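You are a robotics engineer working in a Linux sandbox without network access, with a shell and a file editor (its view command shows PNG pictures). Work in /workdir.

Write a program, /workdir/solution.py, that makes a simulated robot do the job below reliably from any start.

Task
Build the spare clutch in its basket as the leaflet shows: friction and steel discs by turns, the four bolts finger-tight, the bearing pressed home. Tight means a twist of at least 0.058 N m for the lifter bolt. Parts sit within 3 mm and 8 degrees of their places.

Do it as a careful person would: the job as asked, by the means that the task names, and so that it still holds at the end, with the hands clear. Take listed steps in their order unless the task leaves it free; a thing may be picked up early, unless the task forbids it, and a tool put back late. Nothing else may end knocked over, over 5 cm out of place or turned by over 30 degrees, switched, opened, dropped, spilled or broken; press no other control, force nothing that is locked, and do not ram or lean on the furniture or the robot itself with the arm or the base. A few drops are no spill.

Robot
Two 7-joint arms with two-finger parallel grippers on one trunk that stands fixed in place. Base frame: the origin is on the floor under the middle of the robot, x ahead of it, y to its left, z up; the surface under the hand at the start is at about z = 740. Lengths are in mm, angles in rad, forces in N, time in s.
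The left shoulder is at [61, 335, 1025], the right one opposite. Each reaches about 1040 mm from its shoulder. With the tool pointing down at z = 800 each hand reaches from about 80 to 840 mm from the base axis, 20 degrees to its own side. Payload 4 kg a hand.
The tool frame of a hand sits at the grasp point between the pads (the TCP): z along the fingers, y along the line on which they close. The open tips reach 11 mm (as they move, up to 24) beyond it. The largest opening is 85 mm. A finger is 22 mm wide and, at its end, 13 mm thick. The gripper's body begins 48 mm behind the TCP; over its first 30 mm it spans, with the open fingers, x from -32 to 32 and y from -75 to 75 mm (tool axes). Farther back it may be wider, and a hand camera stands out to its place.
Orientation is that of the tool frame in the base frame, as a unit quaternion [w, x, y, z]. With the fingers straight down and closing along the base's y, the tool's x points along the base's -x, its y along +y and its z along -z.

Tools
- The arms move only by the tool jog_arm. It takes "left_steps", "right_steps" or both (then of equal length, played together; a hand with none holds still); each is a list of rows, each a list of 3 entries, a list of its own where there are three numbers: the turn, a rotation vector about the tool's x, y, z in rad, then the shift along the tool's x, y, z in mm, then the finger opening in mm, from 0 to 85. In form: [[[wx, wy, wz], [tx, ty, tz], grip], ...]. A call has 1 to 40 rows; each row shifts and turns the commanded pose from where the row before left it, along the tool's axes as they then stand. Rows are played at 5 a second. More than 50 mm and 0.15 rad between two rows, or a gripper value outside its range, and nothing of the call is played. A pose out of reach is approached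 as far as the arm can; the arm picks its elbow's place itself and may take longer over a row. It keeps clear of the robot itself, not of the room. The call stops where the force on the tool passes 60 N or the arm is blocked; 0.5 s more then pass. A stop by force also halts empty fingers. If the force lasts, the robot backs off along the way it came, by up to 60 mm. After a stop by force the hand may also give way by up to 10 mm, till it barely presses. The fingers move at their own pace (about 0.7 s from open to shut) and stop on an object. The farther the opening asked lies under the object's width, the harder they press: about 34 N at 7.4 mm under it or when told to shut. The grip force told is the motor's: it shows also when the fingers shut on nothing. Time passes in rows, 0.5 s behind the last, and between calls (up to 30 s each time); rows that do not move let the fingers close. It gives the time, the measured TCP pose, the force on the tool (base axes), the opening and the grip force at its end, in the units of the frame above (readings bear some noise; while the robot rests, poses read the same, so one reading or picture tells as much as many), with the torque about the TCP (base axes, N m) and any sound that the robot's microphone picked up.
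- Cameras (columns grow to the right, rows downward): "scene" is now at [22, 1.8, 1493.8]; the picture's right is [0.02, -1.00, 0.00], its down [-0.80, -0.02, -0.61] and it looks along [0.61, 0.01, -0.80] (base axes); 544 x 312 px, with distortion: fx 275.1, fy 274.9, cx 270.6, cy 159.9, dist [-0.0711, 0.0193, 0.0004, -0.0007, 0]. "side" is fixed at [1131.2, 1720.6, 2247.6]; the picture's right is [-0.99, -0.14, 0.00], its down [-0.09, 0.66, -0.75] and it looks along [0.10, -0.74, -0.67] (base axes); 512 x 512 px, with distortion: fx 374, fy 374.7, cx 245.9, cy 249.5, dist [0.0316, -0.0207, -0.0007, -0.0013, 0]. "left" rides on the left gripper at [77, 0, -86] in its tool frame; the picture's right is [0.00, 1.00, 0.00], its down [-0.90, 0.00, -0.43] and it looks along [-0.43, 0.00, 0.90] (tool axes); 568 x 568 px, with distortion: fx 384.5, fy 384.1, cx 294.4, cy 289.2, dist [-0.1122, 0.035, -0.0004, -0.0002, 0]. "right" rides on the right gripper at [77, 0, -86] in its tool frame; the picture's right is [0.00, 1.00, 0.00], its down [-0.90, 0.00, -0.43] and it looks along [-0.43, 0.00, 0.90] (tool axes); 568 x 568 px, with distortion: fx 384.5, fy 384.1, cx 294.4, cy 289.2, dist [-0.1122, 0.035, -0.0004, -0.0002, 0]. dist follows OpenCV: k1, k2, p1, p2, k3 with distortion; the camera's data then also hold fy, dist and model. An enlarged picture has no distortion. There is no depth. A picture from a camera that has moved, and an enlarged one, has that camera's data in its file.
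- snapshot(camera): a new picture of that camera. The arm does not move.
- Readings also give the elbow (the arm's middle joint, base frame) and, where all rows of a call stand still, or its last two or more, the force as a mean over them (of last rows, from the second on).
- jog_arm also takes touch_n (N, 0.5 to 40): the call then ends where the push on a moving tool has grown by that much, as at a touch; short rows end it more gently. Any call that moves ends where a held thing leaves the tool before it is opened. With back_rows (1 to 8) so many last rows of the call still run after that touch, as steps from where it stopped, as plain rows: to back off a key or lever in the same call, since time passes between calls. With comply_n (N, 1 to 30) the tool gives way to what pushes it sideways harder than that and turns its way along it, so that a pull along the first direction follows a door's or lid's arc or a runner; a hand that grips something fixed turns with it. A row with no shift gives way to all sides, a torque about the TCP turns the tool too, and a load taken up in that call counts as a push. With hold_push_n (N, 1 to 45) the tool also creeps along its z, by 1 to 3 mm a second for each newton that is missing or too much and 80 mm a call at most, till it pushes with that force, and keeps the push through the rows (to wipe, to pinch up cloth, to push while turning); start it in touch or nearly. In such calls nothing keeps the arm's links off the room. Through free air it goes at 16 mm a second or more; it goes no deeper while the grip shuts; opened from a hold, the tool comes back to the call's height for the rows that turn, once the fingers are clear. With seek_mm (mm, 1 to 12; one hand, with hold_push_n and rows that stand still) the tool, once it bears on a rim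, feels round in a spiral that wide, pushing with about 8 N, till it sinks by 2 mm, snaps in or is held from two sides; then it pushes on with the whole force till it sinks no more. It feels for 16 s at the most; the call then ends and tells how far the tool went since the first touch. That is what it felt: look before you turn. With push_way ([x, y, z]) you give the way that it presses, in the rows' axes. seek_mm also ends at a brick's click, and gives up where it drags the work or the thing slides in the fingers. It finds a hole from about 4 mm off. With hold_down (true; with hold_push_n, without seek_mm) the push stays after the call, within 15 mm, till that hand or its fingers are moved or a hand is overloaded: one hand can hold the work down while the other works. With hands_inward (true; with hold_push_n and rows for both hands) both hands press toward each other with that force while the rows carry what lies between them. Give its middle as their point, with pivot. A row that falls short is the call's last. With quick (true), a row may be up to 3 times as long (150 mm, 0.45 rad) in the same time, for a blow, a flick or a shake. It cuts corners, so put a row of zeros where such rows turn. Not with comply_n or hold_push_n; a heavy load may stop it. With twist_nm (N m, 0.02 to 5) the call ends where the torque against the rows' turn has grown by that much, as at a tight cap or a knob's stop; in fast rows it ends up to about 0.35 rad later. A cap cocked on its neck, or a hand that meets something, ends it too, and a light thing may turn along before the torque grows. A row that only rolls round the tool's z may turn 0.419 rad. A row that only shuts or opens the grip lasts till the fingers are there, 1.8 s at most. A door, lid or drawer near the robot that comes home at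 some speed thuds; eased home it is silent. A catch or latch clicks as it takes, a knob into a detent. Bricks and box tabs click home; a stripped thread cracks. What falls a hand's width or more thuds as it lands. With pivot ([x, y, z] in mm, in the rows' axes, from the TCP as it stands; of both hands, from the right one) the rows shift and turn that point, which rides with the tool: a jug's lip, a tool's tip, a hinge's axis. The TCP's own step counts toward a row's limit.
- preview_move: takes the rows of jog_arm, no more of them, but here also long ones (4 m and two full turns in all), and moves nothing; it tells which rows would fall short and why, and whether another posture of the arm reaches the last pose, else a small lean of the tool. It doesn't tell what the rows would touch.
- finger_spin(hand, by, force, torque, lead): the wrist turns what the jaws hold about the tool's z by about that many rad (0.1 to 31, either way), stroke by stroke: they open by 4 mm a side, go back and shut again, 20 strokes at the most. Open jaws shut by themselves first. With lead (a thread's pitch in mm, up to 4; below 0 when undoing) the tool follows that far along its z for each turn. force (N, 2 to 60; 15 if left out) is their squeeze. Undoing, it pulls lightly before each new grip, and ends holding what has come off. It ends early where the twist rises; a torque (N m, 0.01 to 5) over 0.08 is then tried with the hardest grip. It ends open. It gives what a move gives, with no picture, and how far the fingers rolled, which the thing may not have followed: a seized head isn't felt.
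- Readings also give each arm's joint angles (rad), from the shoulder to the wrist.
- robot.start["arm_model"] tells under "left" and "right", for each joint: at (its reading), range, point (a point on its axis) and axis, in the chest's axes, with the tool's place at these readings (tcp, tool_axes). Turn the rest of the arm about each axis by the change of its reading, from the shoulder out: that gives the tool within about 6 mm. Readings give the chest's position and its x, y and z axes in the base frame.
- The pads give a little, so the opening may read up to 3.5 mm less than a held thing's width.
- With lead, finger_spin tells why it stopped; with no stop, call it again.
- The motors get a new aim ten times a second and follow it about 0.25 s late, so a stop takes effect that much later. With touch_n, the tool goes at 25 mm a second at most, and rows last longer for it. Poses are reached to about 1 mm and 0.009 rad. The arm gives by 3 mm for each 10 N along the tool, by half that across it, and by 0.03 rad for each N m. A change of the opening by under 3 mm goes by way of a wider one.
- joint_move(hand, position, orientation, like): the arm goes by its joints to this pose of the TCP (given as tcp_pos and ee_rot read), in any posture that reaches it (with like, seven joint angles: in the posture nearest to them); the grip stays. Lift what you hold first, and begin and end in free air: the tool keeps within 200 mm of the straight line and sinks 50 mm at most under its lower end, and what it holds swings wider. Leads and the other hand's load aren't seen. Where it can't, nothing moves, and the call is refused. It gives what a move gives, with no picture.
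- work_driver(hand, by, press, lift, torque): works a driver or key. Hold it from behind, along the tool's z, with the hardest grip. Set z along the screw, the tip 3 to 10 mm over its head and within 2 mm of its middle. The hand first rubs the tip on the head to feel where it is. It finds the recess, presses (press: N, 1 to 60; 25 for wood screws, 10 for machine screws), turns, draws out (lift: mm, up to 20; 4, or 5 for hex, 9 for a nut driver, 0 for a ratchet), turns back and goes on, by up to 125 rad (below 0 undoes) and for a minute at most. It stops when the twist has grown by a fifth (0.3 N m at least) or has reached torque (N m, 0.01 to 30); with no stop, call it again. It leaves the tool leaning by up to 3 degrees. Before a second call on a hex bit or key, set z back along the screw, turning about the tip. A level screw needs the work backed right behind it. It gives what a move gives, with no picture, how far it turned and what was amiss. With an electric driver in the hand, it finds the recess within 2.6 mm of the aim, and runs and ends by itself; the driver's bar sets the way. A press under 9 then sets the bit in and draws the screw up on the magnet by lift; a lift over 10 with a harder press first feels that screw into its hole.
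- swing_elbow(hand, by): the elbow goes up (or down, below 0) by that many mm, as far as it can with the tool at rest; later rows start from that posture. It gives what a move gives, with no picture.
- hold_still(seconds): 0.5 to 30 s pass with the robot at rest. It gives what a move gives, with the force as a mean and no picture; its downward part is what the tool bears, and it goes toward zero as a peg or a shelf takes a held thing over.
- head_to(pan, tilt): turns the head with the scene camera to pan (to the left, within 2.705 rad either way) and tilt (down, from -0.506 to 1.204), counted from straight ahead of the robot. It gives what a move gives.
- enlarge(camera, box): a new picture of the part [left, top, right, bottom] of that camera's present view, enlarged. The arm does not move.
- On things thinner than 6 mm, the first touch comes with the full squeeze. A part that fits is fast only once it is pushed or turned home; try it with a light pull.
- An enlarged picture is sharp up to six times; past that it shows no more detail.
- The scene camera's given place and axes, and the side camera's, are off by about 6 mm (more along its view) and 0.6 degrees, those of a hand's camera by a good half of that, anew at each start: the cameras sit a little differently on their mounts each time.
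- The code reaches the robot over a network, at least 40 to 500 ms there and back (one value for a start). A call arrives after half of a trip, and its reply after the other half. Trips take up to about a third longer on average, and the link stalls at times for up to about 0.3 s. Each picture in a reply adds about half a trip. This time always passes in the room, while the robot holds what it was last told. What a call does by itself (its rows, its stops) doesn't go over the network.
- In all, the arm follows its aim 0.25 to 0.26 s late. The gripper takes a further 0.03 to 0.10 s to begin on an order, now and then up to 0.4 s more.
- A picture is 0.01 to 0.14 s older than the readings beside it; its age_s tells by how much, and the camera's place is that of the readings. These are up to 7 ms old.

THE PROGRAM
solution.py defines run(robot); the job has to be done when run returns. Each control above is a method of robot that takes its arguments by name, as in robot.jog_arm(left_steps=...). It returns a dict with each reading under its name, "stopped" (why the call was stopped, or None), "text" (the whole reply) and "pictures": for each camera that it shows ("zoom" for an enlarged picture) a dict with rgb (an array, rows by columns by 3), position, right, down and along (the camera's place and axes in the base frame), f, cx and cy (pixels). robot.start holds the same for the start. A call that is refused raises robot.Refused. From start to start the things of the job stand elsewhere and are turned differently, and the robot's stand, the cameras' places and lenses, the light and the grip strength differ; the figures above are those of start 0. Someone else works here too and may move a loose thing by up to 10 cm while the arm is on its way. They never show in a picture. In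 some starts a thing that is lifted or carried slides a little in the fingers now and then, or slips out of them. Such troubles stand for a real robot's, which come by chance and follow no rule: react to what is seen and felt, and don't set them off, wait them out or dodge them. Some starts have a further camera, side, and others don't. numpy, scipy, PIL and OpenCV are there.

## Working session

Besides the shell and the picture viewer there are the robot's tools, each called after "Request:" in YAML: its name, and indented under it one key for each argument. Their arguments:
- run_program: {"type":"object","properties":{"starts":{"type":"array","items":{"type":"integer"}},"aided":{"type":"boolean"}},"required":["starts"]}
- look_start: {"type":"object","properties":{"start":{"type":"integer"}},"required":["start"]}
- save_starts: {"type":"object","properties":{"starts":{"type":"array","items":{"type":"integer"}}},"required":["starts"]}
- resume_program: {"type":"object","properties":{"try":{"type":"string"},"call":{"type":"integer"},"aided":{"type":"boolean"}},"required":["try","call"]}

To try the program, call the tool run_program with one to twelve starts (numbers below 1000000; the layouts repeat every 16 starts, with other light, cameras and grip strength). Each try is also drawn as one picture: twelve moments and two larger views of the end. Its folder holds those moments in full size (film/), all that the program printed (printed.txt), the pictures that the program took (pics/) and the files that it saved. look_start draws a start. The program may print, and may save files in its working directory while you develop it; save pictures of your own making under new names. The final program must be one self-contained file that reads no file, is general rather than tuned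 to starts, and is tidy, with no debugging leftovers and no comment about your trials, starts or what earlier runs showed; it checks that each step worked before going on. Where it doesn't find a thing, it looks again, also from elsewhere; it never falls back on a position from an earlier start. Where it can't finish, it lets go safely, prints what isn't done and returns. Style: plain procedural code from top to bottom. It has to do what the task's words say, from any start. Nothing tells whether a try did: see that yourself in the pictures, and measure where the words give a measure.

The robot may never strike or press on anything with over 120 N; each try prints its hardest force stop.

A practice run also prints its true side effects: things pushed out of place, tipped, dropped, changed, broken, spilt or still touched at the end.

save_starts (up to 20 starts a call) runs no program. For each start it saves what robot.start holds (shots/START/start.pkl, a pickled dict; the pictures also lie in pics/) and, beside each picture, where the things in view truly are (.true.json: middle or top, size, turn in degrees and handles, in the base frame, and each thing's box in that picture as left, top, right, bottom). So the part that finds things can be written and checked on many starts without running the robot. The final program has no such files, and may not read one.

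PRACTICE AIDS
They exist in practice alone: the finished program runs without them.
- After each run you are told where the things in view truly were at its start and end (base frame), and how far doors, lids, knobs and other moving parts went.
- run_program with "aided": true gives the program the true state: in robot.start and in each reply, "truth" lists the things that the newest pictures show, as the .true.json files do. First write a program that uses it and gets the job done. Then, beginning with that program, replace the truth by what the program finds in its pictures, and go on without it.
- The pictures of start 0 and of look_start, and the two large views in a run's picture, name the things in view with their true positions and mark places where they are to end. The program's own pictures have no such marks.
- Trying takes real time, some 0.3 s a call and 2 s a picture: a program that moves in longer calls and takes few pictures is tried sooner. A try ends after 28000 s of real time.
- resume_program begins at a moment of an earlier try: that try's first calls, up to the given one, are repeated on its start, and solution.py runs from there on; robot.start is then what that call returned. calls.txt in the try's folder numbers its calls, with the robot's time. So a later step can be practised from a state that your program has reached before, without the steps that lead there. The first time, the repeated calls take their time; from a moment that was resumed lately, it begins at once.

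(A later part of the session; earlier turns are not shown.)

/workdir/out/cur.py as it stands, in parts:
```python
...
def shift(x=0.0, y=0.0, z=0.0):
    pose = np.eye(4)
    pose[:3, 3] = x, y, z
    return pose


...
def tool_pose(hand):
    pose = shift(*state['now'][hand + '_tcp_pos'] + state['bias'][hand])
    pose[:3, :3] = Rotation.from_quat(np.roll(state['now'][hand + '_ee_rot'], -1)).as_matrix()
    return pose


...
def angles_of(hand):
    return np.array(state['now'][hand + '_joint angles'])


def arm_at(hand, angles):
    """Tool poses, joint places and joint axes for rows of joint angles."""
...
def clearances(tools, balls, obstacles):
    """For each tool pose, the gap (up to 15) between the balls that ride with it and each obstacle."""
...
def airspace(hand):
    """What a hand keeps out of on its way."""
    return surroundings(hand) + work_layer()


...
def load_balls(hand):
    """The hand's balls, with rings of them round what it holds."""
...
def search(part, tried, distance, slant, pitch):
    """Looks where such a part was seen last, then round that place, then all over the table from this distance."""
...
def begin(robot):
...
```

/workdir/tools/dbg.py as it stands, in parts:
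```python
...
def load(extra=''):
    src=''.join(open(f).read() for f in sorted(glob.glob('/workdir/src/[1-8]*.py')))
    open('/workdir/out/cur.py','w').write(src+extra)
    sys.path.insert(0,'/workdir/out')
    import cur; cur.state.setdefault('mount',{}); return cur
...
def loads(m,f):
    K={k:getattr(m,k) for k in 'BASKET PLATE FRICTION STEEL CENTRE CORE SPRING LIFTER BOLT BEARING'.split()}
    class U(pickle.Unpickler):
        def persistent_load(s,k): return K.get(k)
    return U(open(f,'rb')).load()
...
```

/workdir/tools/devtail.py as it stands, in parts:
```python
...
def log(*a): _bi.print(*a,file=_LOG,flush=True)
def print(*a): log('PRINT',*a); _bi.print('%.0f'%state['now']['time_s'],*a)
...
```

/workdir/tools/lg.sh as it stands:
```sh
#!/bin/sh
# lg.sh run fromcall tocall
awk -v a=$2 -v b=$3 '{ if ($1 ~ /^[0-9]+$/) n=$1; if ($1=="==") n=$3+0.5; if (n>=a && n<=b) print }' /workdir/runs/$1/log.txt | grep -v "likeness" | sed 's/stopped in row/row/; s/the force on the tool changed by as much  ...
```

```bash
cd /workdir; tools/lg.sh 019_start44 294 346 170; cat > out/t6.py <<'E'
import sys; sys.path.insert(0,'/workdir/tools'); import dbg,pickle,numpy as np
m=dbg.load(); S=m.state
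class R: 
    start=pickle.load(open('/workdir/shots/37/start.pkl','rb'))
m.begin(R); b=m.shift(541,80,740); S.update(bench=b,built=[dict(part=m.BASKET,pose=b)])
for h in m.HANDS: print(h,m.tool_pose(h)[:3,3],m.angles_of(h))
h='right'; balls=m.load_balls(h)
print(m.clearances(np.array([m.tool_pose(h)]),balls,m.airspace(h)))
tools,pl,_=m.arm_at(h,m.angles_of(h)[None]); print(pl[0,3],m.clearances(np.array([m.shift(*pl[0,3])]),np.array([[0,0,0,60]]),m.airspace(h)))
E
python out/t6.py
```

```text
294 731 jog r (662.3 -194.4 775.0 h-89 l0.3) w41.8/0 F[0 0 0]   
295 733 jog r (663.2 -194.3 775.3 h-89 l0.3) w27.0/21 F[1 1 0]   
pick -> right
296 735 jog r (662.1 -194.7 834.5 h-89 l0.3) w27.0/21 F[ 0 -1 -1]   
297 738 jm r (535.0 -31.6 881.3 h-90 l0.1) w0.0/15 F[-1  0  0] e[-0.4 -0.4  0.4] STOP stopped: the held thing left the tool  
TROUBLE in travel the right arm was stopped on its way (stopped: the held thing left the tool; the commanded pose is now the measured one)
PRINT Trying again: the right arm was stopped on its way (stopped: the held thing left the tool; the commanded pose is now the measured one).
298 739 hold_still r (535.0 -31.6 881.3 h-90 l0.1) w0.0/15 F[0 0 1]   
299 741 jog r (535.0 -31.6 881.3 h-90 l0.1) w42.0/0 F[ 1 -1 -1]   
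300 742 jm r (539.1 -44.7 912.9 h-75 l9.8) w42.0/0 F[-1  0  0] e[0.  0.1 0.7]   
301 pic v088
refine -> PLATE (535.4 -30.9 779.7 h-0.0 l0.0) from (535.4 -31.2 779.8 h-0.1 l0.0) 0.43 T[[ 0.4 -0.9] z[778.0, 818.0] y-90.0 t0]
best_turn -> CENTRE (535.7 -29.5 785.8 h-0.3 l0.2) 0.45 T[[-77.3  65.5] z[721.0, 823.0] y-91.0 t34]
seated -> CENTRE (535.7 -29.5 785.8 h-0.3 l0.2) seat (535.4 -30.9 785.8 h-0.0 l0.0) in=True T[[-77.3  65.5] z[721.0, 823.0] y-91.0 t34]
RESULT CENTRE ok 36 s
== call 301 t742 cpu155 install SPRING
302 745 jm r (503.6 -323.4 908.0 h-135 l0.2) w42.0/0 F[0 1 0] e[-0.  -0.6  0.4]   
303 pic v089
notice -> SPR(520.8 -306.0 741.7 h0.6 l0.1)0.93 BOL(470.9 -272.8 741.7 h16.2 l0.0)1.04 BOL(578.8 -243.9 741.8 h49.0 l0.0)0.87 | 10 hints 
304 755 jm r (523.6 -294.9 878.5 h75 l10.1) w42.0/0 F[0 0 1] e[-0.2  0.1  0.1]   
305 pic v090
closer -> SPRING (521.2 -306.4 741.3 h3.0 l0.0) 0.65 T[[ 1.2 -1.4] z[740.0, 772.0] y18.0 t0]
find -> SPRING (521.2 -306.4 741.3 h3.0 l0.0) T[[ 1.2 -1.4] z[740.0, 772.0] y18.0 t0]
choose_grip -> right w18 c0.0 (521.2 -306.4 787.2 h93 l0.0)
306 758 jm r (521.1 -306.8 831.5 h93 l0.1) w42.0/0 F[0 1 0] e[-0.1 -0.4 -0.8]   
307 759 jog r (521.3 -306.7 832.8 h93 l0.2) w31.9/0 F[ 0  0 -1]   
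308 pic v091
best_turn -> SPRING (521.0 -306.1 741.2 h4.9 l0.0) 0.64 T[[ 1.  -1.1] z[740.0, 772.0] y18.0 t0]
choose_grip -> right w18 c0.0 (521.0 -306.1 787.2 h95 l0.0)
309 760 jm r (521.2 -306.5 832.7 h95 l0.2) w31.9/0 F[0 0 0] e[ 0.2 -0.3  0.4]   
310 763 jog r (520.6 -305.6 790.6 h95 l0.2) w31.9/0 F[0 0 0]   
311 764 jog r (521.5 -305.6 786.8 h95 l0.2) w31.9/0 F[-1 -1  1]   
312 765 jm r (521.4 -305.6 786.8 h95 l0.2) w31.9/0 F[0 0 1] e[ 0.4  0.6 -0.4]   
313 768 jog r (521.6 -305.9 787.6 h95 l0.1) w17.5/21 F[0 0 3]   
pick -> right
314 770 jog r (520.1 -306.5 843.2 h95 l0.2) w17.5/21 F[0 0 0]   
315 772 jm r (554.0 -17.9 880.1 h150 l0.2) w17.5/21 F[0 0 0] e[0.2 0.7 0.5]   
316 773 jog r (553.8 -18.4 879.7 h150 l0.2) w27.4/0 F[0 0 0]   
317 774 jog r (553.8 -18.4 879.6 h150 l0.2) w0.0/17 F[0 0 0]   
DROP SPRING near8 (553.8 -18.4 879.6 h150 l0.2)
PRINT Trying again: dropped by the harness.
318 776 hold_still r (553.8 -18.4 879.6 h150 l0.2) w0.0/17 F[0 0 2]   
319 777 jog r (553.8 -18.4 879.6 h150 l0.2) w31.8/0 F[ 0 -1  0]   
320 778 jm r (535.6 0.4 900.0 h150 l9.7) w31.8/0 F[ 0 -1  0] e[-0.1 -0.2  0.2]   
321 pic v092
refine -> CORE (535.5 -29.8 785.9 h1.7 l0.0) from (535.7 -29.5 785.8 h-0.3 l0.0) 0.36 T[[-77.5  65.2] z[721.0, 823.0] y-91.0 t34]
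best_turn -> SPRING (554.2 -8.6 790.1 h1.6 l2.6) 0.25 T[[14.7 19.9] z[798.0, 820.0] y152.0 t90]
322 787 jm r (564.6 -29.4 900.1 h-60 l10.0) w31.8/0 F[0 1 0] e[-0.5  0.1  0.3]   
323 pic v093
refine -> CORE (535.6 -29.2 785.8 h0.1 l0.0) from (535.5 -29.8 785.8 h1.7 l0.0) 0.45 T[[-77.4  65.8] z[721.0, 823.0] y-91.0 t34]
best_turn -> SPRING (555.6 -9.7 789.1 h-0.1 l0.4) 0.22 T[[16.5 19.4] z[798.0, 820.0] y152.0 t90]
seated -> None
324 789 jm r (543.2 -57.8 929.6 h-75 l0.3) w31.8/0 F[0 0 0] e[ 0.1 -0.3  0.9]   
325 pic v094
326 798 jm r (533.2 -28.4 931.6 h135 l10.3) w31.8/0 F[0 0 0] e[-0.3 -0.2  0.2]   
327 pic v095
hunt -> SPRING (532.7 -43.6 809.9 h61.1 l90.4) 0.47 T[[ 1.3 -0.5] z[798.0, 820.0] y152.0 t90]
ASTRAY SPRING OK [94, 95] (532.7 -43.6 809.9 h61.1 l90.4) [([3.0, 2.0, 67.0], 90)]
choose_grip -> left w18 c9.0 (555.7 -8.9 823.2 h-110 l55.9)
328 812 jm r (330.0 -299.6 972.1 h120 l0.1) w31.8/0 F[0 0 0] e[-0.   0.4  0.3]   
329 816 jm l (555.7 -9.5 867.9 h-110 l56.1) w20.7/0 F[1 0 0] e[-0.  -0.6 -0.3]   
330 818 jog l (555.8 -9.3 868.3 h-110 l56.0) w32.4/0 F[0 0 1]   
331 pic v096
best_turn -> SPRING (532.9 -43.8 809.1 h64.9 l89.8) 0.49 T[[ 1.4 -0.7] z[798.0, 820.0] y152.0 t90]
choose_grip -> left w18 c9.0 (556.1 -9.4 822.6 h-109 l55.8)
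332 821 jm l (556.2 -9.2 868.4 h-109 l55.9) w32.4/0 F[0 0 0] e[0.1 0.2 0.2]   
333 823 jog l (556.1 -9.5 827.2 h-109 l56.0) w32.4/0 F[-1  0  0]   
334 825 jog l (556.3 -9.7 822.1 h-109 l55.9) w32.4/0 F[0 0 0]   
335 827 jog l (556.3 -9.6 823.1 h-109 l55.9) w18.0/21 F[2 0 0]   
pick -> left
336 828 jog l (555.4 -9.1 858.0 h-109 l55.7) w18.0/21 F[1 0 0]   
337 830 jm l (550.0 -15.1 927.3 h-109 l55.9) w18.0/21 F[0 0 0] e[-0.2 -0.2  0.7]   
338 835 jm l (544.1 -20.5 935.1 h-135 l36.1) w18.0/21 F[ 0  0 -1] e[-0.2 -0.1  0.6]   
339 836 jm l (544.6 -20.0 874.4 h-135 l35.9) w18.0/21 F[ 0 -1  0] e[ 0.3  0.4 -0.1]   
340 pic v097
check_hold (554.9 -9.7 833.1 h-134.9 l0.1)
check_hold -> (554.5 -11.0 833.3 h-134.6 l1.8) [-0.3  0.3 -0.5 -0.5 -1.6 -0.7]0.55 [ -0.8   0.2  -6.9  -0.9 -11.8  -0.9]0.37 [-1.7  1.1 -2.2  0.3 -8.8  4.1]0.58 T[[-0.4 -
refine -> CORE (535.5 -29.7 785.8 h1.2 l0.0) from (535.6 -29.2 785.8 h0.1 l0.0) 0.36 T[[-77.5  65.3] z[721.0, 823.0] y-91.0 t34]
line_up -> (544.0 -20.5 830.0 h-134 l37.6)
341 838 jm l (543.6 -20.8 864.6 h-134 l37.9) w18.0/21 F[-1  0  0] e[-0.4 -0.3 -0.9]   
342 841 jog l (544.2 -20.2 859.2 h-134 l37.6) w18.0/21 F[-1  1  0] STOP row 8: touch  
343 860 jog l (541.9 -19.5 822.6 h-133 l38.3) w17.0/21 F[1 0 9]   
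EXTRA {'left_mean force': [-0.68, -0.63, 6.59], 'right_mean force': [0.02, -0.04, -0.02], "left joints allow a turn about the tool's z of": [5.411, -1.92], 'the left tool
344 862 jog l (542.2 -19.2 823.0 h-133 l38.3) w23.5/0 F[1 0 0]   
345 863 jog l (539.6 -17.1 848.8 h-133 l37.8) w23.5/0 F[0 0 0]   
346 864 jog l (543.1 -20.7 855.3 h-133 l38.5) w23.5/0 F[0 0 1]   
TROUBLE in travel there is no clear way for the left arm
PRINT Looking from elsewhere: there is no clear way for the left arm.
TROUBLE in travel there is no clear way for the left arm
PRINT Looking from elsewhere: there is no clear way for the left arm.
TROUBLE in travel there is no clear way for the left arm
PRINT Looking from elsewhere: there is no clear way for the left arm.
TROUBLE in travel there is no clear way for the left arm
PRINT Looking from elsewhere: there is no clear way for the left arm.
TROUBLE in look the left camera cannot be brought there
RESULT SPRING FAILED the left camera cannot be brought there
left [ 536.1   88.6 1006.5] [ 0.22  0.61 -0.47  1.2   0.27  1.39  2.48]
right [ 465.1 -281.1 1062.2] [-0.59  0.41 -1.05  1.51  0.36  1.43  2.67]
[[15. 15. 15. 15. 15. 15. 15.]]
[ 190.25 -427.86 1412.77] [[ 0.14 15.   15.   15.   15.   15.   15.  ]]
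```

```bash
cd /workdir; for s in 32 34 38 40 41 42 43 45; do echo "== $s"; grep -B7 "TROUBLE in travel.*\(no clear way\|does not reach\)" runs/019_start$s/log.txt | grep "choose_grip\|TROUBLE\|check_hold ->\|pick ->\|put_aside\|jog\|jm" | grep -B2 TROUBLE | sed 's/^ *//' | cut -c1-130 | head -24; done
```

```text
== 32
654 1430 jm r (550.1 -80.0 851.8 h55 l44.4) w10.1/31 F[0 0 0] e[0.1 0.3 0.1]   
656 1432 jm r (560.6 -47.5 879.5 h55 l44.4) w10.1/32 F[0 0 0] e[0.5 0.1 0.3]   
TROUBLE in travel there is no clear way for the right arm
--
685 1503 jm r (517.7 -118.3 852.0 h-150 l3.0) w9.8/32 F[0 0 0] e[-0.1  0.1  0.6]   
687 1504 jm r (518.1 -118.0 887.5 h-149 l2.9) w9.8/32 F[1 0 1] e[0.3 0.4 1.1]   
TROUBLE in travel there is no clear way for the right arm
--
728 1598 jm r (509.6 -125.3 849.7 h-157 l4.3) w9.9/32 F[ 1  0 -2] e[-0.4  0.   0.1]   
730 1600 jm r (509.9 -125.0 884.5 h-157 l4.4) w9.9/32 F[ 0  0 -1] e[-0.1  0.3 -0.1]   
TROUBLE in travel there is no clear way for the right arm
== 34
586 1395 jm r (399.4 99.9 883.9 h149 l73.1) w10.5/22 F[0 0 1] e[-0.  -0.2 -0. ]   
check_hold -> (413.9 90.3 852.4 h-156.3 l0.4) [-0.6  0.4 -1.  -0.  -0.2 -0.5]0.58 [-0.4  0.2 -0.9 -0.1 -0.1 -0.8]0.46 [-0.5  0.5 -
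TROUBLE in travel the right arm does not reach
--
781 1894 jm l (478.4 57.9 885.1 h-164 l42.2) w9.9/22 F[0 0 0] e[-0.3 -0.   0.6]   
check_hold -> (453.4 51.6 853.4 h-130.1 l0.2) [-0.2 -0.3  0.   0.2 -0.1  0.1]0.66 [-0.2 -0.3  0.   0.2 -0.1  0. ]0.67 [-0.2 -0.3  
TROUBLE in travel the left arm does not reach
== 38
pick -> right
461 1066 jog r (557.7 -170.2 827.9 h151 l41.8) w17.3/38 F[0 0 0]   
TROUBLE in travel the right arm does not reach
== 40
pick -> right
315 758 jog r (611.1 79.7 864.0 h133 l42.3) w17.8/20 F[ 0  0 -1]   
TROUBLE in travel there is no clear way for the right arm
--
pick -> right
398 938 jog r (766.1 -146.0 823.4 h25 l40.5) w17.7/21 F[-1  0  0]   
TROUBLE in travel there is no clear way for the right arm
--
452 1063 jog r (917.2 -229.3 823.6 h13 l35.9) w47.5/21 F[ 1 -1 -1]   
453 1064 jm r (915.7 -230.5 883.3 h13 l35.7) w47.5/21 F[-1  0  0] e[-0.5 -0.4 -0.4]   
TROUBLE in travel there is no clear way for the right arm
put_aside right
459 1068 jm r (916.1 -230.1 908.1 h13 l35.9) w47.5/21 F[ 0  0 -1] e[-0.1 -0.  -0.6]   
TROUBLE in travel there is no clear way for the right arm
--
477 1114 jog r (914.6 -230.6 823.4 h13 l35.7) w47.6/21 F[ 0  1 -1]   
478 1115 jm r (914.4 -231.3 883.0 h13 l35.7) w47.6/21 F[ 1  0 -1] e[ 0.  -0.5 -0.6]   
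TROUBLE in travel there is no clear way for the right arm
put_aside right
484 1119 jm r (914.3 -230.3 907.2 h13 l35.6) w47.6/20 F[ 1  0 -1] e[-0.1  0.5 -1.4]   
TROUBLE in travel there is no clear way for the right arm
--
520 1208 jm r (912.2 -233.4 883.2 h15 l35.7) w47.3/20 F[0 0 0] e[-0.3 -0.2  0.1]   
522 1210 jm r (811.2 -186.2 884.3 h15 l35.8) w47.3/20 F[-1  0 -1] e[0.1 0.4 0.5]   
== 41
pick -> right
332 692 jog r (696.8 -251.6 829.3 h83 l11.9) w17.6/34 F[ 0  0 -1]   
TROUBLE in travel the right arm does not reach
== 42
choose_grip -> right w18 c11.8 (192.1 38.6 763.8 h148 l56.4)
240 582 jm r (202.5 28.5 892.7 h165 l9.9) w31.9/0 F[ 0 -1  1] e[0.4 0.4 0.1]   
TROUBLE in travel there is no clear way for the right arm
choose_grip -> right w18 c11.8 (192.8 38.0 764.8 h148 l54.6)
280 686 jm r (202.8 19.6 893.4 h-150 l9.7) w23.8/0 F[0 0 0] e[-0.3 -0.3  0.7]   
TROUBLE in travel there is no clear way for the right arm
--
356 864 jm r (224.0 22.4 893.5 h-15 l9.8) w23.5/0 F[1 0 0] e[0.4 0.1 0.7]   
358 865 jm r (209.9 29.3 867.0 h-15 l9.9) w23.5/0 F[ 1  0 -1] e[ 0.3 -0.1 -0.1]   
TROUBLE in travel there is no clear way for the right arm
choose_grip -> right w18 c11.8 (192.6 37.9 764.1 h148 l56.1)
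374 916 jm r (201.5 25.4 892.4 h-180 l9.9) w23.5/0 F[ 0 -1  0] e[-0.2  0.3 -0.1]   
TROUBLE in travel there is no clear way for the right arm
--
393 967 jm r (222.1 20.1 892.7 h-30 l10.0) w23.5/0 F[0 0 0] e[-0.3  0.2  0.1]   
395 968 jm r (208.9 27.8 869.1 h-30 l10.0) w23.5/0 F[-1  0  0] e[0.  0.4 0.2]   
TROUBLE in travel there is no clear way for the right arm
choose_grip -> right w18 c11.8 (192.0 38.6 763.7 h148 l56.6)
411 1019 jm r (202.2 28.3 892.8 h165 l10.2) w23.5/0 F[0 0 1] e[0.1 0.1 0.1]   
TROUBLE in travel there is no clear way for the right arm
--
430 1070 jm r (220.3 17.1 892.5 h-45 l10.1) w23.5/0 F[-1 -1  1] e[-0.3 -0.5  0.2]   
432 1072 jm r (207.9 27.2 866.4 h-45 l10.2) w23.5/0 F[ 0  0 -1] e[-0.3  0.5 -0.4]   
TROUBLE in travel there is no clear way for the right arm
== 43
pick -> right
417 1092 jog r (570.6 -424.4 841.4 h-149 l0.3) w18.0/31 F[0 0 0]   
TROUBLE in travel there is no clear way for the right arm
put_aside right
TROUBLE in travel there is no clear way for the right arm
== 45
pick -> right
965 3328 jog r (519.5 -410.0 838.6 h-52 l0.1) w9.9/35 F[0 0 0]   
TROUBLE in travel the right arm does not reach
```

```bash
cd /workdir; grep -h "EXC" runs/019_*/log.txt | sed 's/^ *[0-9]* //' | sed 's/[0-9.]\+/N/g' | sort | uniq -c | sort -rn | cut -c1-330; for s in 32 33 34 35 38 40 41 42 43 44 45; do echo -n "$s: $(grep -c EXC runs/019_start$s/log.txt) "; done; tools/lg.sh 019_start40 450 462 200;  tools/lg.sh 019_start43 410 421 200
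```

```text
     69 joint_move EXC it found no way there; nothing moved
32: 9 33: 2 34: 0 35: 0 38: 0 40: 22 41: 0 42: 36 43: 0 44: 0 45: 0 450 1058 jm r (915.9 -229.4 762.9 h13 l36.0) w84.3/0 F[ 0 -1  0] e[-0.3  0.7 -0.8]   
451 1060 jog r (916.4 -229.7 764.5 h13 l36.0) w47.5/20 F[0 1 2]   
pick -> right
put_aside right
452 1063 jog r (917.2 -229.3 823.6 h13 l35.9) w47.5/21 F[ 1 -1 -1]   
453 1064 jm r (915.7 -230.5 883.3 h13 l35.7) w47.5/21 F[-1  0  0] e[-0.5 -0.4 -0.4]   
454 joint_move EXC it found no way there; nothing moved
455 joint_move EXC it found no way there; nothing moved
456 joint_move EXC it found no way there; nothing moved
TROUBLE in travel there is no clear way for the right arm
PRINT Trying again: there is no clear way for the right arm.
457 1066 hold_still r (915.8 -230.3 883.2 h13 l35.9) w47.5/20 F[ 0  0 -1]   
put_aside right
458 joint_move EXC it found no way there; nothing moved
459 1068 jm r (916.1 -230.1 908.1 h13 l35.9) w47.5/21 F[ 0  0 -1] e[-0.1 -0.  -0.6]   
460 joint_move EXC it found no way there; nothing moved
461 joint_move EXC it found no way there; nothing moved
TROUBLE in travel there is no clear way for the right arm
PRINT Letting go here: there is no clear way for the right arm.
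462 1076 jog r (915.4 -230.9 764.9 h13 l35.9) w47.5/20 F[ 0 -1  1] STOP row 36: touch  
410 pic v108
closer -> SPRING (570.5 -423.4 739.7 h3.2 l0.0) 0.64 T[[0.5 1.6] z[740.0, 772.0] y-27.0 t0]
find -> SPRING (570.5 -423.4 739.7 h3.2 l0.0) T[[0.5 1.6] z[740.0, 772.0] y-27.0 t0]
choose_grip -> right w18 c0.0 (570.5 -423.4 785.6 h-147 l0.0)
411 1081 jm r (570.3 -423.1 830.8 h-147 l0.3) w32.0/0 F[0 0 0] e[-0.2  0.3  0.1]   
412 pic v109
best_turn -> SPRING (570.3 -423.8 739.3 h1.7 l0.1) 0.64 T[[0.3 1.2] z[740.0, 772.0] y-27.0 t0]
choose_grip -> right w18 c0.0 (570.4 -423.8 785.3 h-148 l0.1)
413 1083 jm r (570.2 -424.3 830.6 h-148 l0.3) w32.0/0 F[0 0 0] e[-0.2 -0.5 -0.1]   
414 1086 jog r (570.1 -424.2 789.6 h-148 l0.3) w32.0/0 F[-1  1  0]   
415 1088 jog r (570.1 -423.2 785.0 h-148 l0.3) w32.0/0 F[0 0 0]   
416 1090 jog r (570.1 -423.2 785.1 h-149 l0.3) w18.0/30 F[-1  0 -1]   
pick -> right
417 1092 jog r (570.6 -424.4 841.4 h-149 l0.3) w18.0/31 F[0 0 0]   
TROUBLE in travel there is no clear way for the right arm
PRINT Trying again: there is no clear way for the right arm.
418 1095 hold_still r (570.4 -424.6 840.8 h-149 l0.3) w18.0/30 F[ 0 -1  0]   
put_aside right
TROUBLE in travel there is no clear way for the right arm
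PRINT Letting go here: there is no clear way for the right arm.
419 1101 jog r (570.5 -424.1 785.3 h-149 l0.3) w18.0/31 F[ 1 -1  1] STOP row 21: touch  
420 1103 jog r (570.5 -424.1 785.3 h-149 l0.3) w31.7/0 F[0 0 1]   
421 1104 jog r (570.7 -424.5 817.4 h-149 l0.3) w31.7/0 F[ 0 -1  1]   
```

```bash
cd /workdir; for s in 32 33 35 38 40 41 43 45; do echo "== $s"; grep "^DROP\|^ASTRAY\|^RESULT\|^== call" runs/019_start$s/log.txt | awk '/^== call/{c=$3; buf=""; n=0; bad=0} /^DROP/{buf=buf" c"c" "$0"\n"} /^ASTRAY/{n++; if($3!="OK")bad=1; if(n<=2) buf=buf"    "$0"\n"} /^RESULT/{if($3!="ok"||bad) printf "%s    c%s %s\n", buf,c,$0}' | cut -c1-210; done
```

```text
== 32
 c607 DROP BOLT near42 (549.2 -42.0 891.8 h120 l0.2)
    ASTRAY BOLT MISS [159, 160] None [([26.0, -86.0, 6.0], 94)]
    ASTRAY BOLT OK [164, 165] (569.2 -58.0 746.0 h-130.5 l92.6) [([26.0, -86.0, 6.0], 94)]
    c607 RESULT BOLT ok 363 s
 c759 DROP BEARING hover (536.0 19.3 878.6 h179 l0.1)
    ASTRAY BEARING WRONG [193, 194] (536.7 19.5 828.5 h59.6 l0.7) []
    ASTRAY BEARING WRONG [204, 205] (536.5 19.4 828.3 h1.6 l0.1) []
    c759 RESULT BEARING FAILED no bearing is to be seen
== 33
 c381 DROP SPRING near32 (563.0 57.7 882.0 h135 l0.1)
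    ASTRAY SPRING WRONG [107, 108] (560.5 65.3 784.6 h109.2 l43.7) [([-27.0, 2.0, 62.0], 67)]
    ASTRAY SPRING WRONG [112, 113] (560.5 65.3 784.6 h110.7 l43.8) [([-27.0, 2.0, 62.0], 67)]
    c381 RESULT SPRING FAILED the spring could not be put in
 c514 DROP SPRING near66 (585.5 -12.0 882.7 h-120 l0.1)
    ASTRAY SPRING OK [168, 169] (565.2 60.9 796.0 h119.7 l72.0) [([-27.0, 2.0, 62.0], 67)]
    ASTRAY SPRING OK [172, 173] (565.3 61.1 796.9 h117.5 l72.1) [([-27.0, 2.0, 62.0], 67)]
    c514 RESULT SPRING FAILED the spring could not be put in
 c642 DROP SPRING near34 (615.1 29.4 880.9 h-45 l24.0)
    ASTRAY SPRING OK [227, 228] (565.2 61.0 797.0 h118.4 l72.1) [([-27.0, 2.0, 62.0], 67)]
    ASTRAY SPRING MISS [231, 232] None [([-27.0, 2.0, 62.0], 67)]
    c642 RESULT SPRING FAILED the spring could not be put in
== 35
 c537 DROP BOLT near25 (476.1 15.6 891.0 h28 l0.2)
    ASTRAY BOLT MISS [151, 152] None [([-4.0, -3.0, 70.0], 28)]
    ASTRAY BOLT MISS [155, 156] None [([-4.0, -3.0, 70.0], 28)]
    c537 RESULT BOLT FAILED the bolt could not be put in
 c703 DROP BOLT near30 (497.0 -20.0 890.2 h-89 l12.1)
    ASTRAY BOLT MISS [219, 220] None [([-5.0, -3.0, 70.0], 28)]
    ASTRAY BOLT MISS [223, 224] None [([-5.0, -3.0, 70.0], 28)]
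    c703 RESULT BOLT FAILED the bolt could not be put in
== 38
    ASTRAY BOLT OK [160, 161] (599.3 -36.0 788.0 h39.2 l81.2) [([27.0, -6.0, 49.0], 72)]
    ASTRAY BOLT MISS [164, 165] None [([27.0, -6.0, 49.0], 72)]
    c576 RESULT BOLT FAILED the bolt could not be put in
 c695 DROP BOLT near15 (567.7 -23.2 879.5 h-163 l0.2)
    ASTRAY BOLT MISS [222, 223] None [([27.0, -6.0, 49.0], 72)]
    ASTRAY BOLT MISS [226, 227] None [([27.0, -6.0, 49.0], 72)]
    c695 RESULT BOLT FAILED the bolt could not be put in
 c830 DROP BOLT near55 (557.0 -100.0 878.7 h-118 l0.4)
    ASTRAY BOLT MISS [281, 282] None [([-27.0, -71.0, 19.0], 0), ([27.0, -6.0, 49.0], 72)]
    ASTRAY BOLT OK [286, 287] (556.7 -99.6 747.5 h-25.2 l0.2) [([-27.0, -71.0, 19.0], 0), ([27.0, -6.0, 49.0], 72)]
    c830 RESULT BOLT ok 143 s
 c884 DROP BOLT hover (602.9 -46.2 889.9 h138 l0.1)
    ASTRAY BOLT OK [296, 297] (599.6 -35.3 784.5 h5.1 l70.7) [([3.0, -33.0, 49.0], 73), ([27.0, -6.0, 49.0], 72)]
    ASTRAY BOLT OK [300, 301] (599.7 -35.3 784.2 h4.9 l71.1) [([3.0, -33.0, 49.0], 73), ([27.0, -6.0, 49.0], 72)]
    c884 RESULT BOLT FAILED the bolt could not be put in
 c1014 DROP BEARING near52 (619.3 -72.2 878.9 h78 l35.9)
    ASTRAY BEARING WRONG [355, 356] (645.4 -18.3 749.2 h0.4 l78.8) []
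    ASTRAY BEARING WRONG [366, 367] (564.0 17.5 793.0 h115.6 l79.6) []
    c1014 RESULT BEARING FAILED no bearing is to be seen
== 40
 c609 DROP BOLT near30 (607.7 55.9 889.6 h-105 l12.0)
    ASTRAY BOLT MISS [155, 156] None [([-30.0, 2.0, 54.0], 72)]
    ASTRAY BOLT MISS [159, 160] None [([-30.0, 2.0, 54.0], 72)]
    c609 RESULT BOLT FAILED the bolt could not be put in
 c776 DROP BOLT near32 (648.4 16.1 891.7 h-134 l11.8)
    ASTRAY BOLT MISS [223, 224] None [([-30.0, 2.0, 54.0], 74), ([15.0, -97.0, 7.0], 98)]
    ASTRAY BOLT MISS [227, 228] None [([-30.0, 2.0, 54.0], 74), ([15.0, -97.0, 7.0], 98)]
    c776 RESULT BOLT FAILED the bolt could not be put in
== 41
 c601 DROP BEARING near60 (466.8 16.8 877.9 h3 l0.0)
    ASTRAY BEARING OK [164, 165] None []
    ASTRAY BEARING OK [175, 176] None []
    c601 RESULT BEARING FAILED no bearing is to be seen
== 43
 c462 DROP BOLT near69 (504.3 20.8 877.9 h-120 l0.1)
    ASTRAY BOLT MISS [125, 126] None [([4.0, -25.0, 59.0], 180)]
    ASTRAY BOLT MISS [129, 130] None [([4.0, -25.0, 59.0], 180)]
    c462 RESULT BOLT ok 163 s
    ASTRAY BOLT MISS [162, 163] None [([4.0, -25.0, 59.0], 180)]
    ASTRAY BOLT MISS [166, 167] None [([4.0, -25.0, 59.0], 180)]
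    c576 RESULT BOLT FAILED the bolt could not be put in
== 45
 c304 DROP SPRING near39 (548.2 51.5 877.8 h-135 l0.1)
    ASTRAY SPRING OK [89, 90] (546.2 49.7 795.7 h-156.1 l69.2) [([-4.0, -27.0, 63.0], 68)]
    ASTRAY SPRING OK [93, 94] (545.9 49.6 796.3 h-152.4 l69.1) [([-4.0, -27.0, 63.0], 68)]
    c304 RESULT SPRING FAILED the spring could not be put in
 c470 DROP SPRING hover (517.3 51.2 881.8 h-60 l0.1)
    ASTRAY SPRING OK [157, 158] (514.7 60.7 796.2 h122.6 l71.7) [([-30.0, 3.0, 63.0], 68), ([-4.0, -27.0, 63.0], 68)]
    ASTRAY SPRING OK [161, 162] (514.8 60.8 795.2 h121.6 l69.0) [([-30.0, 3.0, 63.0], 68), ([-4.0, -27.0, 63.0], 68)]
    c470 RESULT SPRING FAILED the spring could not be put in
 c599 DROP SPRING near41 (554.5 13.9 881.5 h-45 l12.0)
    ASTRAY SPRING OK [216, 217] (546.1 49.5 795.4 h-152.1 l68.4) [([-30.0, 3.0, 63.0], 68), ([-4.0, -27.0, 63.0], 68)]
    ASTRAY SPRING OK [220, 221] (546.0 49.5 796.1 h-153.4 l68.6) [([-30.0, 3.0, 63.0], 68), ([-4.0, -27.0, 63.0], 68)]
    c599 RESULT SPRING FAILED the spring could not be put in
 c825 DROP BOLT near46 (532.1 11.3 891.1 h-119 l0.2)
    ASTRAY BOLT MISS [298, 299] None [([6.0, -70.0, 15.0], 98)]
    ASTRAY BOLT MISS [302, 303] None [([6.0, -70.0, 15.0], 98)]
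    c825 RESULT BOLT FAILED the bolt could not be put in
```

```bash
cd /workdir; cat tools/sv.py | head -30; python tools/sv.py 4 380 019_start33:107 168 019_start45:89 157 019_start35:151 019_start40:155 019_start43:125 019_start45:298 019_start32:193 019_start38:355 019_start41:164 019_start44:88
```

```text
"""sv.py cols size run:n ... -> out/a.png ; held part drawn if suffix h"""
import sys,cv2,numpy as np; sys.path.insert(0,'/workdir/tools'); import dbg
cols,size=int(sys.argv[1]),int(sys.argv[2]); ims=[]; m=None; run=None
for a in sys.argv[3:]:
    if ':' in a: run,a=a.split(':')
    if a[-1] in 'hb':
        m=m or dbg.load(); v=dbg.V(m,run,int(a[:-1])); it=[]
        H=m.state['held'].get(v['hand'])
        if a[-1]=='h' and H: it=[(H['part']['shape'],v['tool']@H['in hand'])]
        if a[-1]=='b': it=[(t['part']['shape'],t['pose']) for t in m.state['built'][-1:]]
        im=dbg.draw(m,v,it,size/v['image'].shape[0])
    else: im=cv2.imread('/workdir/runs/%s/v%03d.png'%(run,int(a)))
    im=cv2.resize(im,(size,size),interpolation=cv2.INTER_AREA); cv2.putText(im,run[-7:]+':'+a,(3,14),0,0.45,(0,255,255),1); ims.append(im)
dbg.sheet(ims,'a',cols)
```

View /workdir/out/a.png

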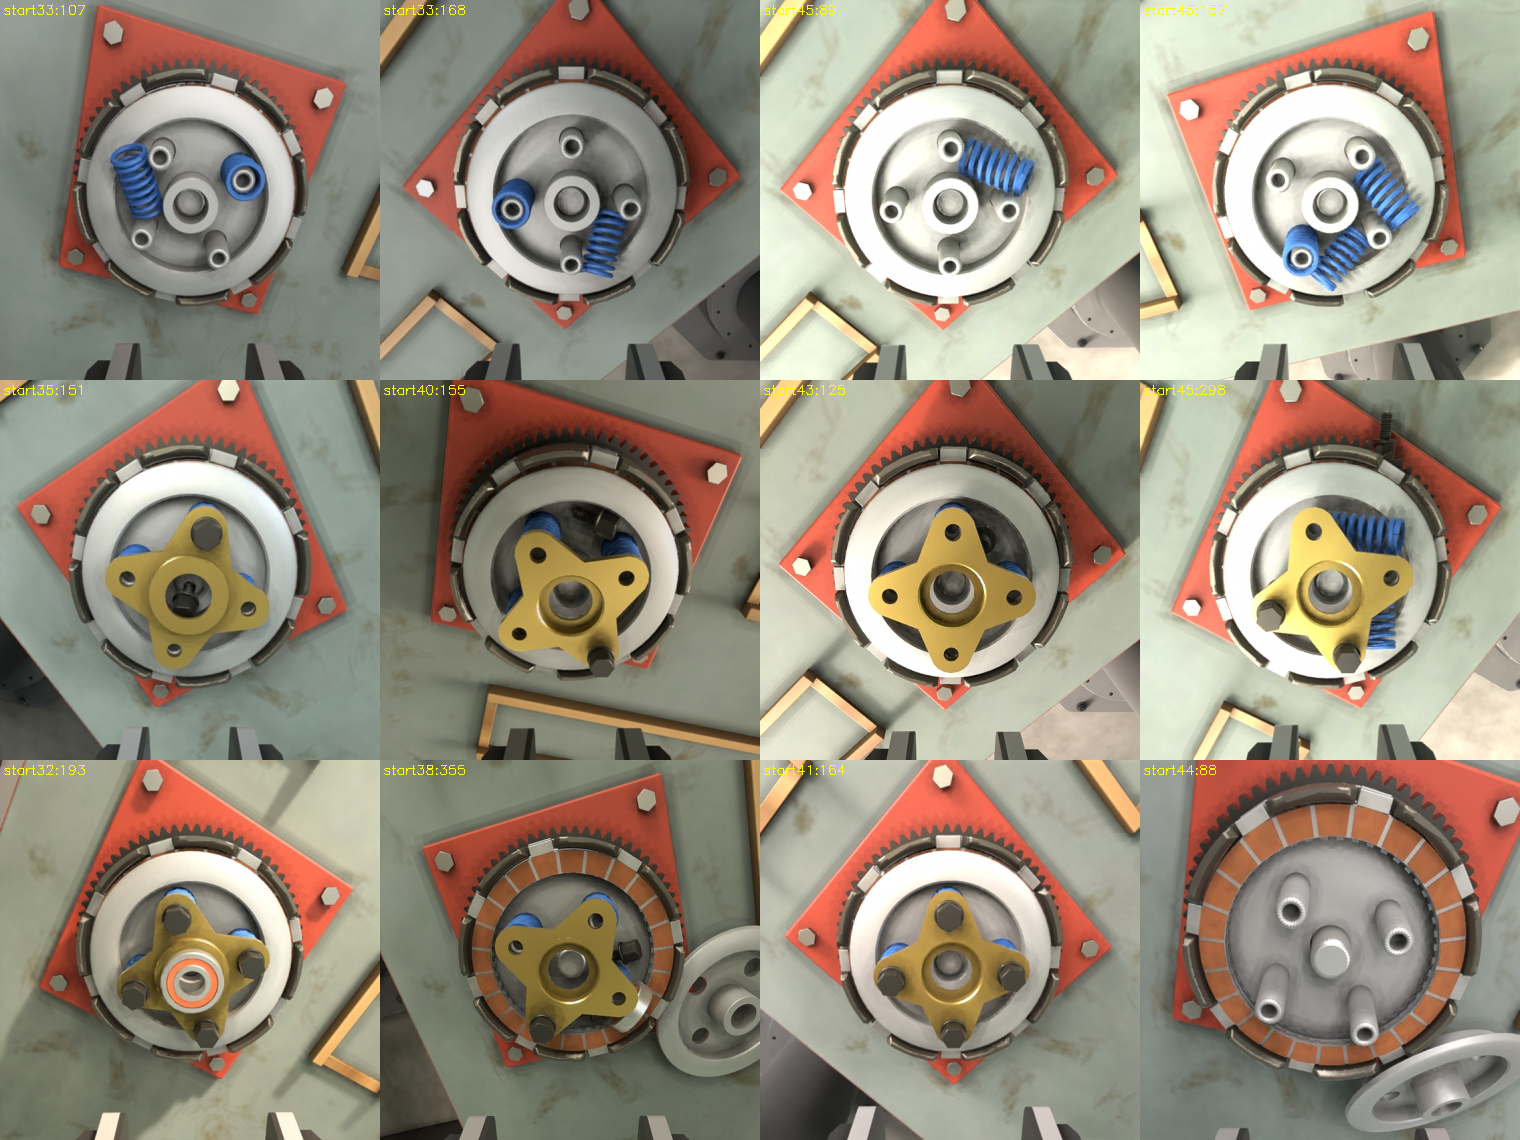

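```bash
cd /workdir; cat > out/seat.py <<'E'
import sys,re,glob,collections,numpy as np
res=collections.defaultdict(lambda:([],[]))
for f in sorted(glob.glob('runs/%s_*/log.txt'%sys.argv[1])):
    L=open(f).read().split('\n')
    for i,l in enumerate(L):
        if l.startswith('  seated ->'):
            j=i-1; got=[]
            while j>0 and len(got)<2 and not re.search('jog|seated',L[j]):
                m=re.search(r'best_turn -> (\w+) \((\S+) (\S+) (\S+) h(\S+) l(\S+)\) (\S+) (T\[\[(.*?)\] z\[(\S+), (\S+)\] y(\S+) t(\S+)\])?',L[j])
                if m: got.append(m)
                j-=1
            ok='None' not in l
            for k,m in enumerate(got):
                if m[9]:
                    d=np.hypot(*map(float,m[9].split())); true=d<4 and float(m[13])<12 and abs(float(m[10])-float(m[4]))<4
                else: true=None
                res[m[1]][0 if (true or true is None and ok) else 1].append((float(m[7]),f[9:16],ok and k==0))
for k,(a,b) in res.items():
    print(k,'true',len(a),[(s,r[-2:]) + (('rej',) if not o else ()) for s,r,o in sorted(a)[:6]],'median',np.median([x[0] for x in a]))
    print('    absent',len(b),[(s,r[-2:]) + (('ACC',) if o else ()) for s,r,o in sorted(b)[::-1][:6]])
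E
python out/seat.py 019
```

```text
PLATE true 11 [(0.72, '35'), (0.74, '32'), (0.74, '40'), (0.75, '41'), (0.75, '45'), (0.76, '42')] median 0.76
    absent 4 [(0.38, '33'), (0.25, '33'), (0.21, '34'), (0.17, '34')]
FRICTION true 58 [(0.29, '38', 'rej'), (0.33, '32', 'rej'), (0.38, '38', 'rej'), (0.48, '40', 'rej'), (0.49, '35', 'rej'), (0.49, '40', 'rej')] median 0.725
    absent 19 [(0.81, '44'), (0.8, '44'), (0.79, '44'), (0.75, '44'), (0.75, '44'), (0.72, '44')]
STEEL true 34 [(0.39, '32', 'rej'), (0.46, '43', 'rej'), (0.48, '43', 'rej'), (0.49, '32', 'rej'), (0.57, '43'), (0.6, '32')] median 0.63
    absent 8 [(0.64, '34'), (0.63, '45'), (0.62, '43'), (0.61, '38'), (0.6, '34'), (0.58, '45')]
CENTRE true 9 [(0.64, '32'), (0.67, '42'), (0.67, '43'), (0.68, '35'), (0.68, '45'), (0.69, '33')] median 0.68
    absent 6 [(0.46, '38', 'ACC'), (0.45, '44', 'ACC'), (0.34, '32'), (0.24, '43'), (0.21, '43'), (0.2, '32')]
SPRING true 27 [(0.37, '42', 'rej'), (0.51, '43'), (0.53, '34'), (0.55, '43'), (0.56, '34'), (0.57, '40')] median 0.71
    absent 219 [(0.79, '40', 'ACC'), (0.68, '42', 'ACC'), (0.63, '40', 'ACC'), (0.63, '35', 'ACC'), (0.55, '38', 'ACC'), (0.53, '38', 'ACC')]
LIFTER true 12 [(0.76, '41', 'rej'), (0.8, '42'), (0.8, '45'), (0.82, '33'), (0.83, '38'), (0.83, '41', 'rej')] median 0.83
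    absent 8 [(0.58, '32', 'ACC'), (0.56, '35', 'ACC'), (0.26, '32'), (0.23, '45'), (0.23, '35'), (0.23, '32')]
BOLT true 31 [(0.53, '35'), (0.67, '38'), (0.67, '43'), (0.68, '40'), (0.69, '34'), (0.69, '41')] median 0.72
    absent 272 [(0.25, '43'), (0.24, '43'), (0.23, '43'), (0.23, '43'), (0.22, '35'), (0.22, '32')]
BEARING true 8 [(0.44, '35'), (0.69, '45', 'rej'), (0.72, '45'), (0.73, '43'), (0.74, '33'), (0.74, '42')] median 0.735
    absent 8 [(0.42, '41'), (0.41, '32'), (0.4, '32'), (0.38, '38'), (0.35, '41'), (0.33, '45')]
```

```bash
cd /workdir; python - <<'E'
import glob,sys
sys.path.insert(0,'tools'); import dbg
m=dbg.load()
for f in sorted(glob.glob('runs/019_start41/v*.pkl'))[158:]:
    d=dbg.loads(m,f); t=[x for x in d['truth'] if 'bearing' in x['name']]
    if t: print(f[-8:],d['by'],t[0]['centre'],t[0]['tilt'])
E
tools/lg.sh 019_start41 612 626 150; ls runs/019_start41 | grep -v "^v\|^ck"
```

```text
612 1348 jog r (625.9 -249.7 765.8 h-43 l0.2) w27.7/34 F[ 0  0 -1]   
pick -> right
613 1350 jog r (624.9 -250.7 825.5 h-43 l0.2) w27.7/33 F[0 0 0]   
614 1352 jm r (466.8 17.2 877.8 h3 l0.3) w27.7/33 F[0 0 0] e[ 0.2  0.1 -0.5]   
615 1353 jog r (466.8 16.8 877.8 h3 l0.0) w37.8/0 F[ 1 -1  0]   
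616 1355 jog r (466.8 16.8 877.9 h3 l0.0) w0.1/27 F[0 0 0]   
DROP BEARING near60 (466.8 16.8 877.9 h3 l0.0)
PRINT Trying again: dropped by the harness.
617 1356 hold_still r (466.8 16.8 877.9 h3 l0.0) w0.1/28 F[-1  0  0]   
618 1357 jog r (466.8 16.8 877.9 h3 l0.0) w42.4/0 F[-1  0  1]   
619 1359 jm r (456.7 74.1 920.7 h15 l10.0) w42.4/0 F[0 0 0] e[-0.  -0.1 -0.1]   
620 pic v162
refine -> LIFTER (435.9 69.0 815.0 h3.3 l0.0) from (436.2 68.7 815.0 h3.3 l0.0) 0.65 T[[ 0.9 -1. ] z[816.0, 824.0] y-87.0 t0]
best_turn -> BEARING (436.1 69.5 819.7 h3.3 l0.5) 0.35 
621 1367 jm r (409.6 42.0 915.3 h-135 l0.1) w42.4/0 F[1 1 1] e[ 0.4 -0.3 -0.4]   
622 pic v163
refine -> LIFTER (436.4 68.9 815.0 h3.3 l0.0) from (435.9 69.0 815.0 h3.3 l0.0) 0.60 T[[ 1.4 -1.1] z[816.0, 824.0] y-87.0 t0]
best_turn -> BEARING (437.1 69.1 821.4 h3.2 l1.2) 0.42 
seated -> None
623 1368 jm r (417.8 50.9 934.3 h-135 l0.0) w42.4/0 F[ 0  0 -1] e[ 0.4 -0.  -0.2]   
624 pic v164
625 1377 jm r (435.7 70.2 936.5 h75 l9.8) w42.4/0 F[0 0 1] e[-0.4  0.1 -0.4]   
626 pic v165
hunt -> BEARING (484.5 45.1 781.0 h-28.6 l81.9) 0.35 
ASTRAY BEARING OK [164, 165] None []
calls.txt
film
film.png
log.txt
pics
printed.txt
solution.py
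```

View /workdir/runs/019_start41/film.png

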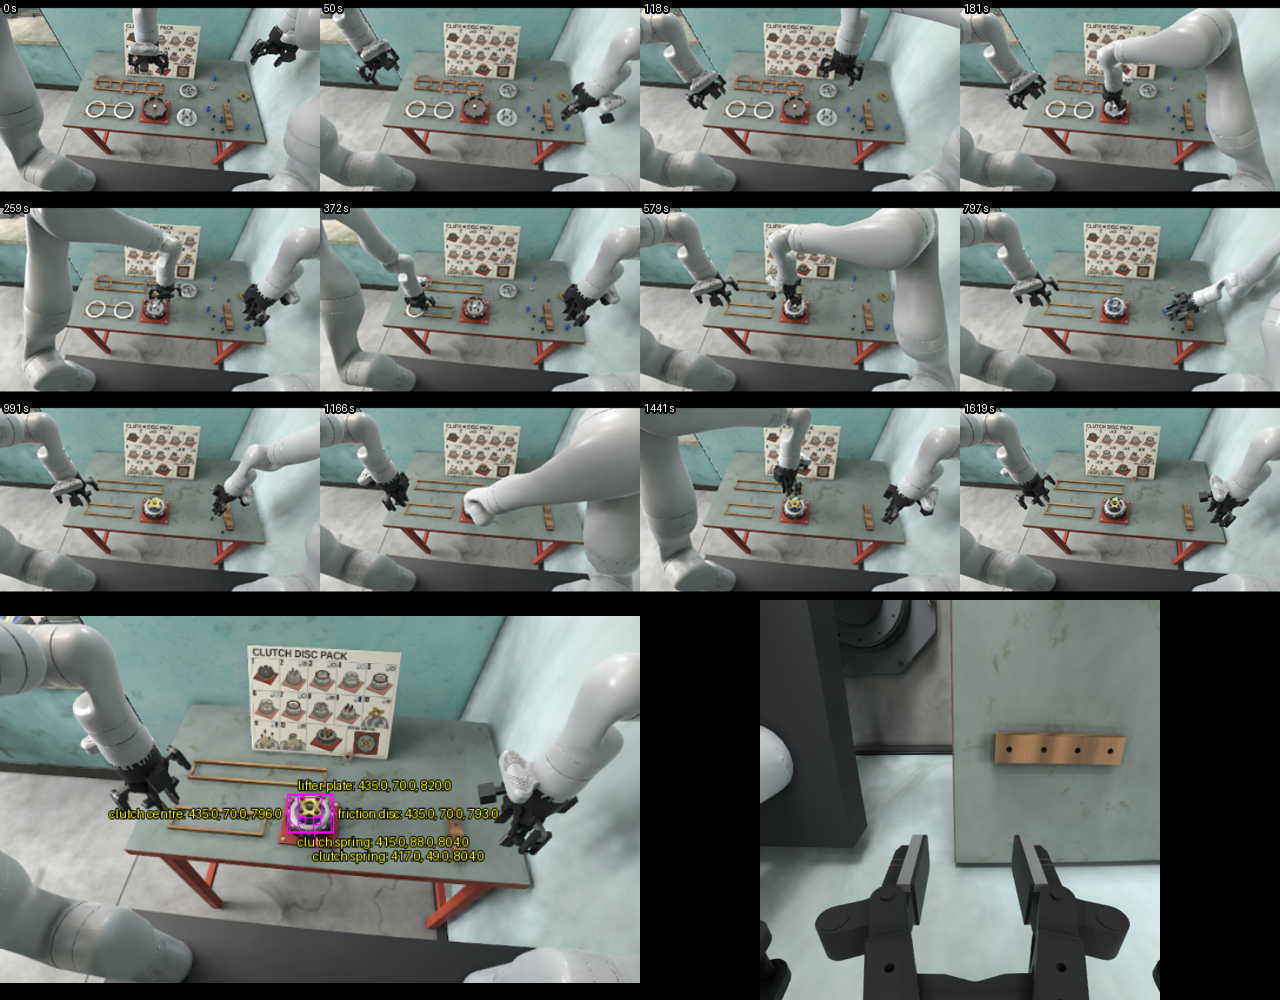

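```bash
cd /workdir; sed -n '452,458p' runs/019_start40/calls.txt | cut -c1-420; grep -n "EXC" runs/019_start3[23]/log.txt | cut -c1-70; grep -c . runs/019_start40/calls.txt
```

```text
452 1085.4 s joint_move
453 1085.6 s enlarge
454 1088.6 s joint_move
455 1088.8 s enlarge
456 1095.4 s joint_move
457 1095.5 s enlarge
458 1102.1 s joint_move
runs/019_start32/log.txt:1101:   653 joint_move EXC it found no way th
runs/019_start32/log.txt:1103:   655 joint_move EXC it found no way th
runs/019_start32/log.txt:1105:   657 joint_move EXC it found no way th
runs/019_start32/log.txt:1150:   684 joint_move EXC it found no way th
runs/019_start32/log.txt:1152:   686 joint_move EXC it found no way th
runs/019_start32/log.txt:1154:   688 joint_move EXC it found no way th
runs/019_start32/log.txt:1214:   727 joint_move EXC it found no way th
runs/019_start32/log.txt:1216:   729 joint_move EXC it found no way th
runs/019_start32/log.txt:1218:   731 joint_move EXC it found no way th
runs/019_start33/log.txt:1794:   951 joint_move EXC it found no way th
runs/019_start33/log.txt:1795:   952 joint_move EXC it found no way th
924
```

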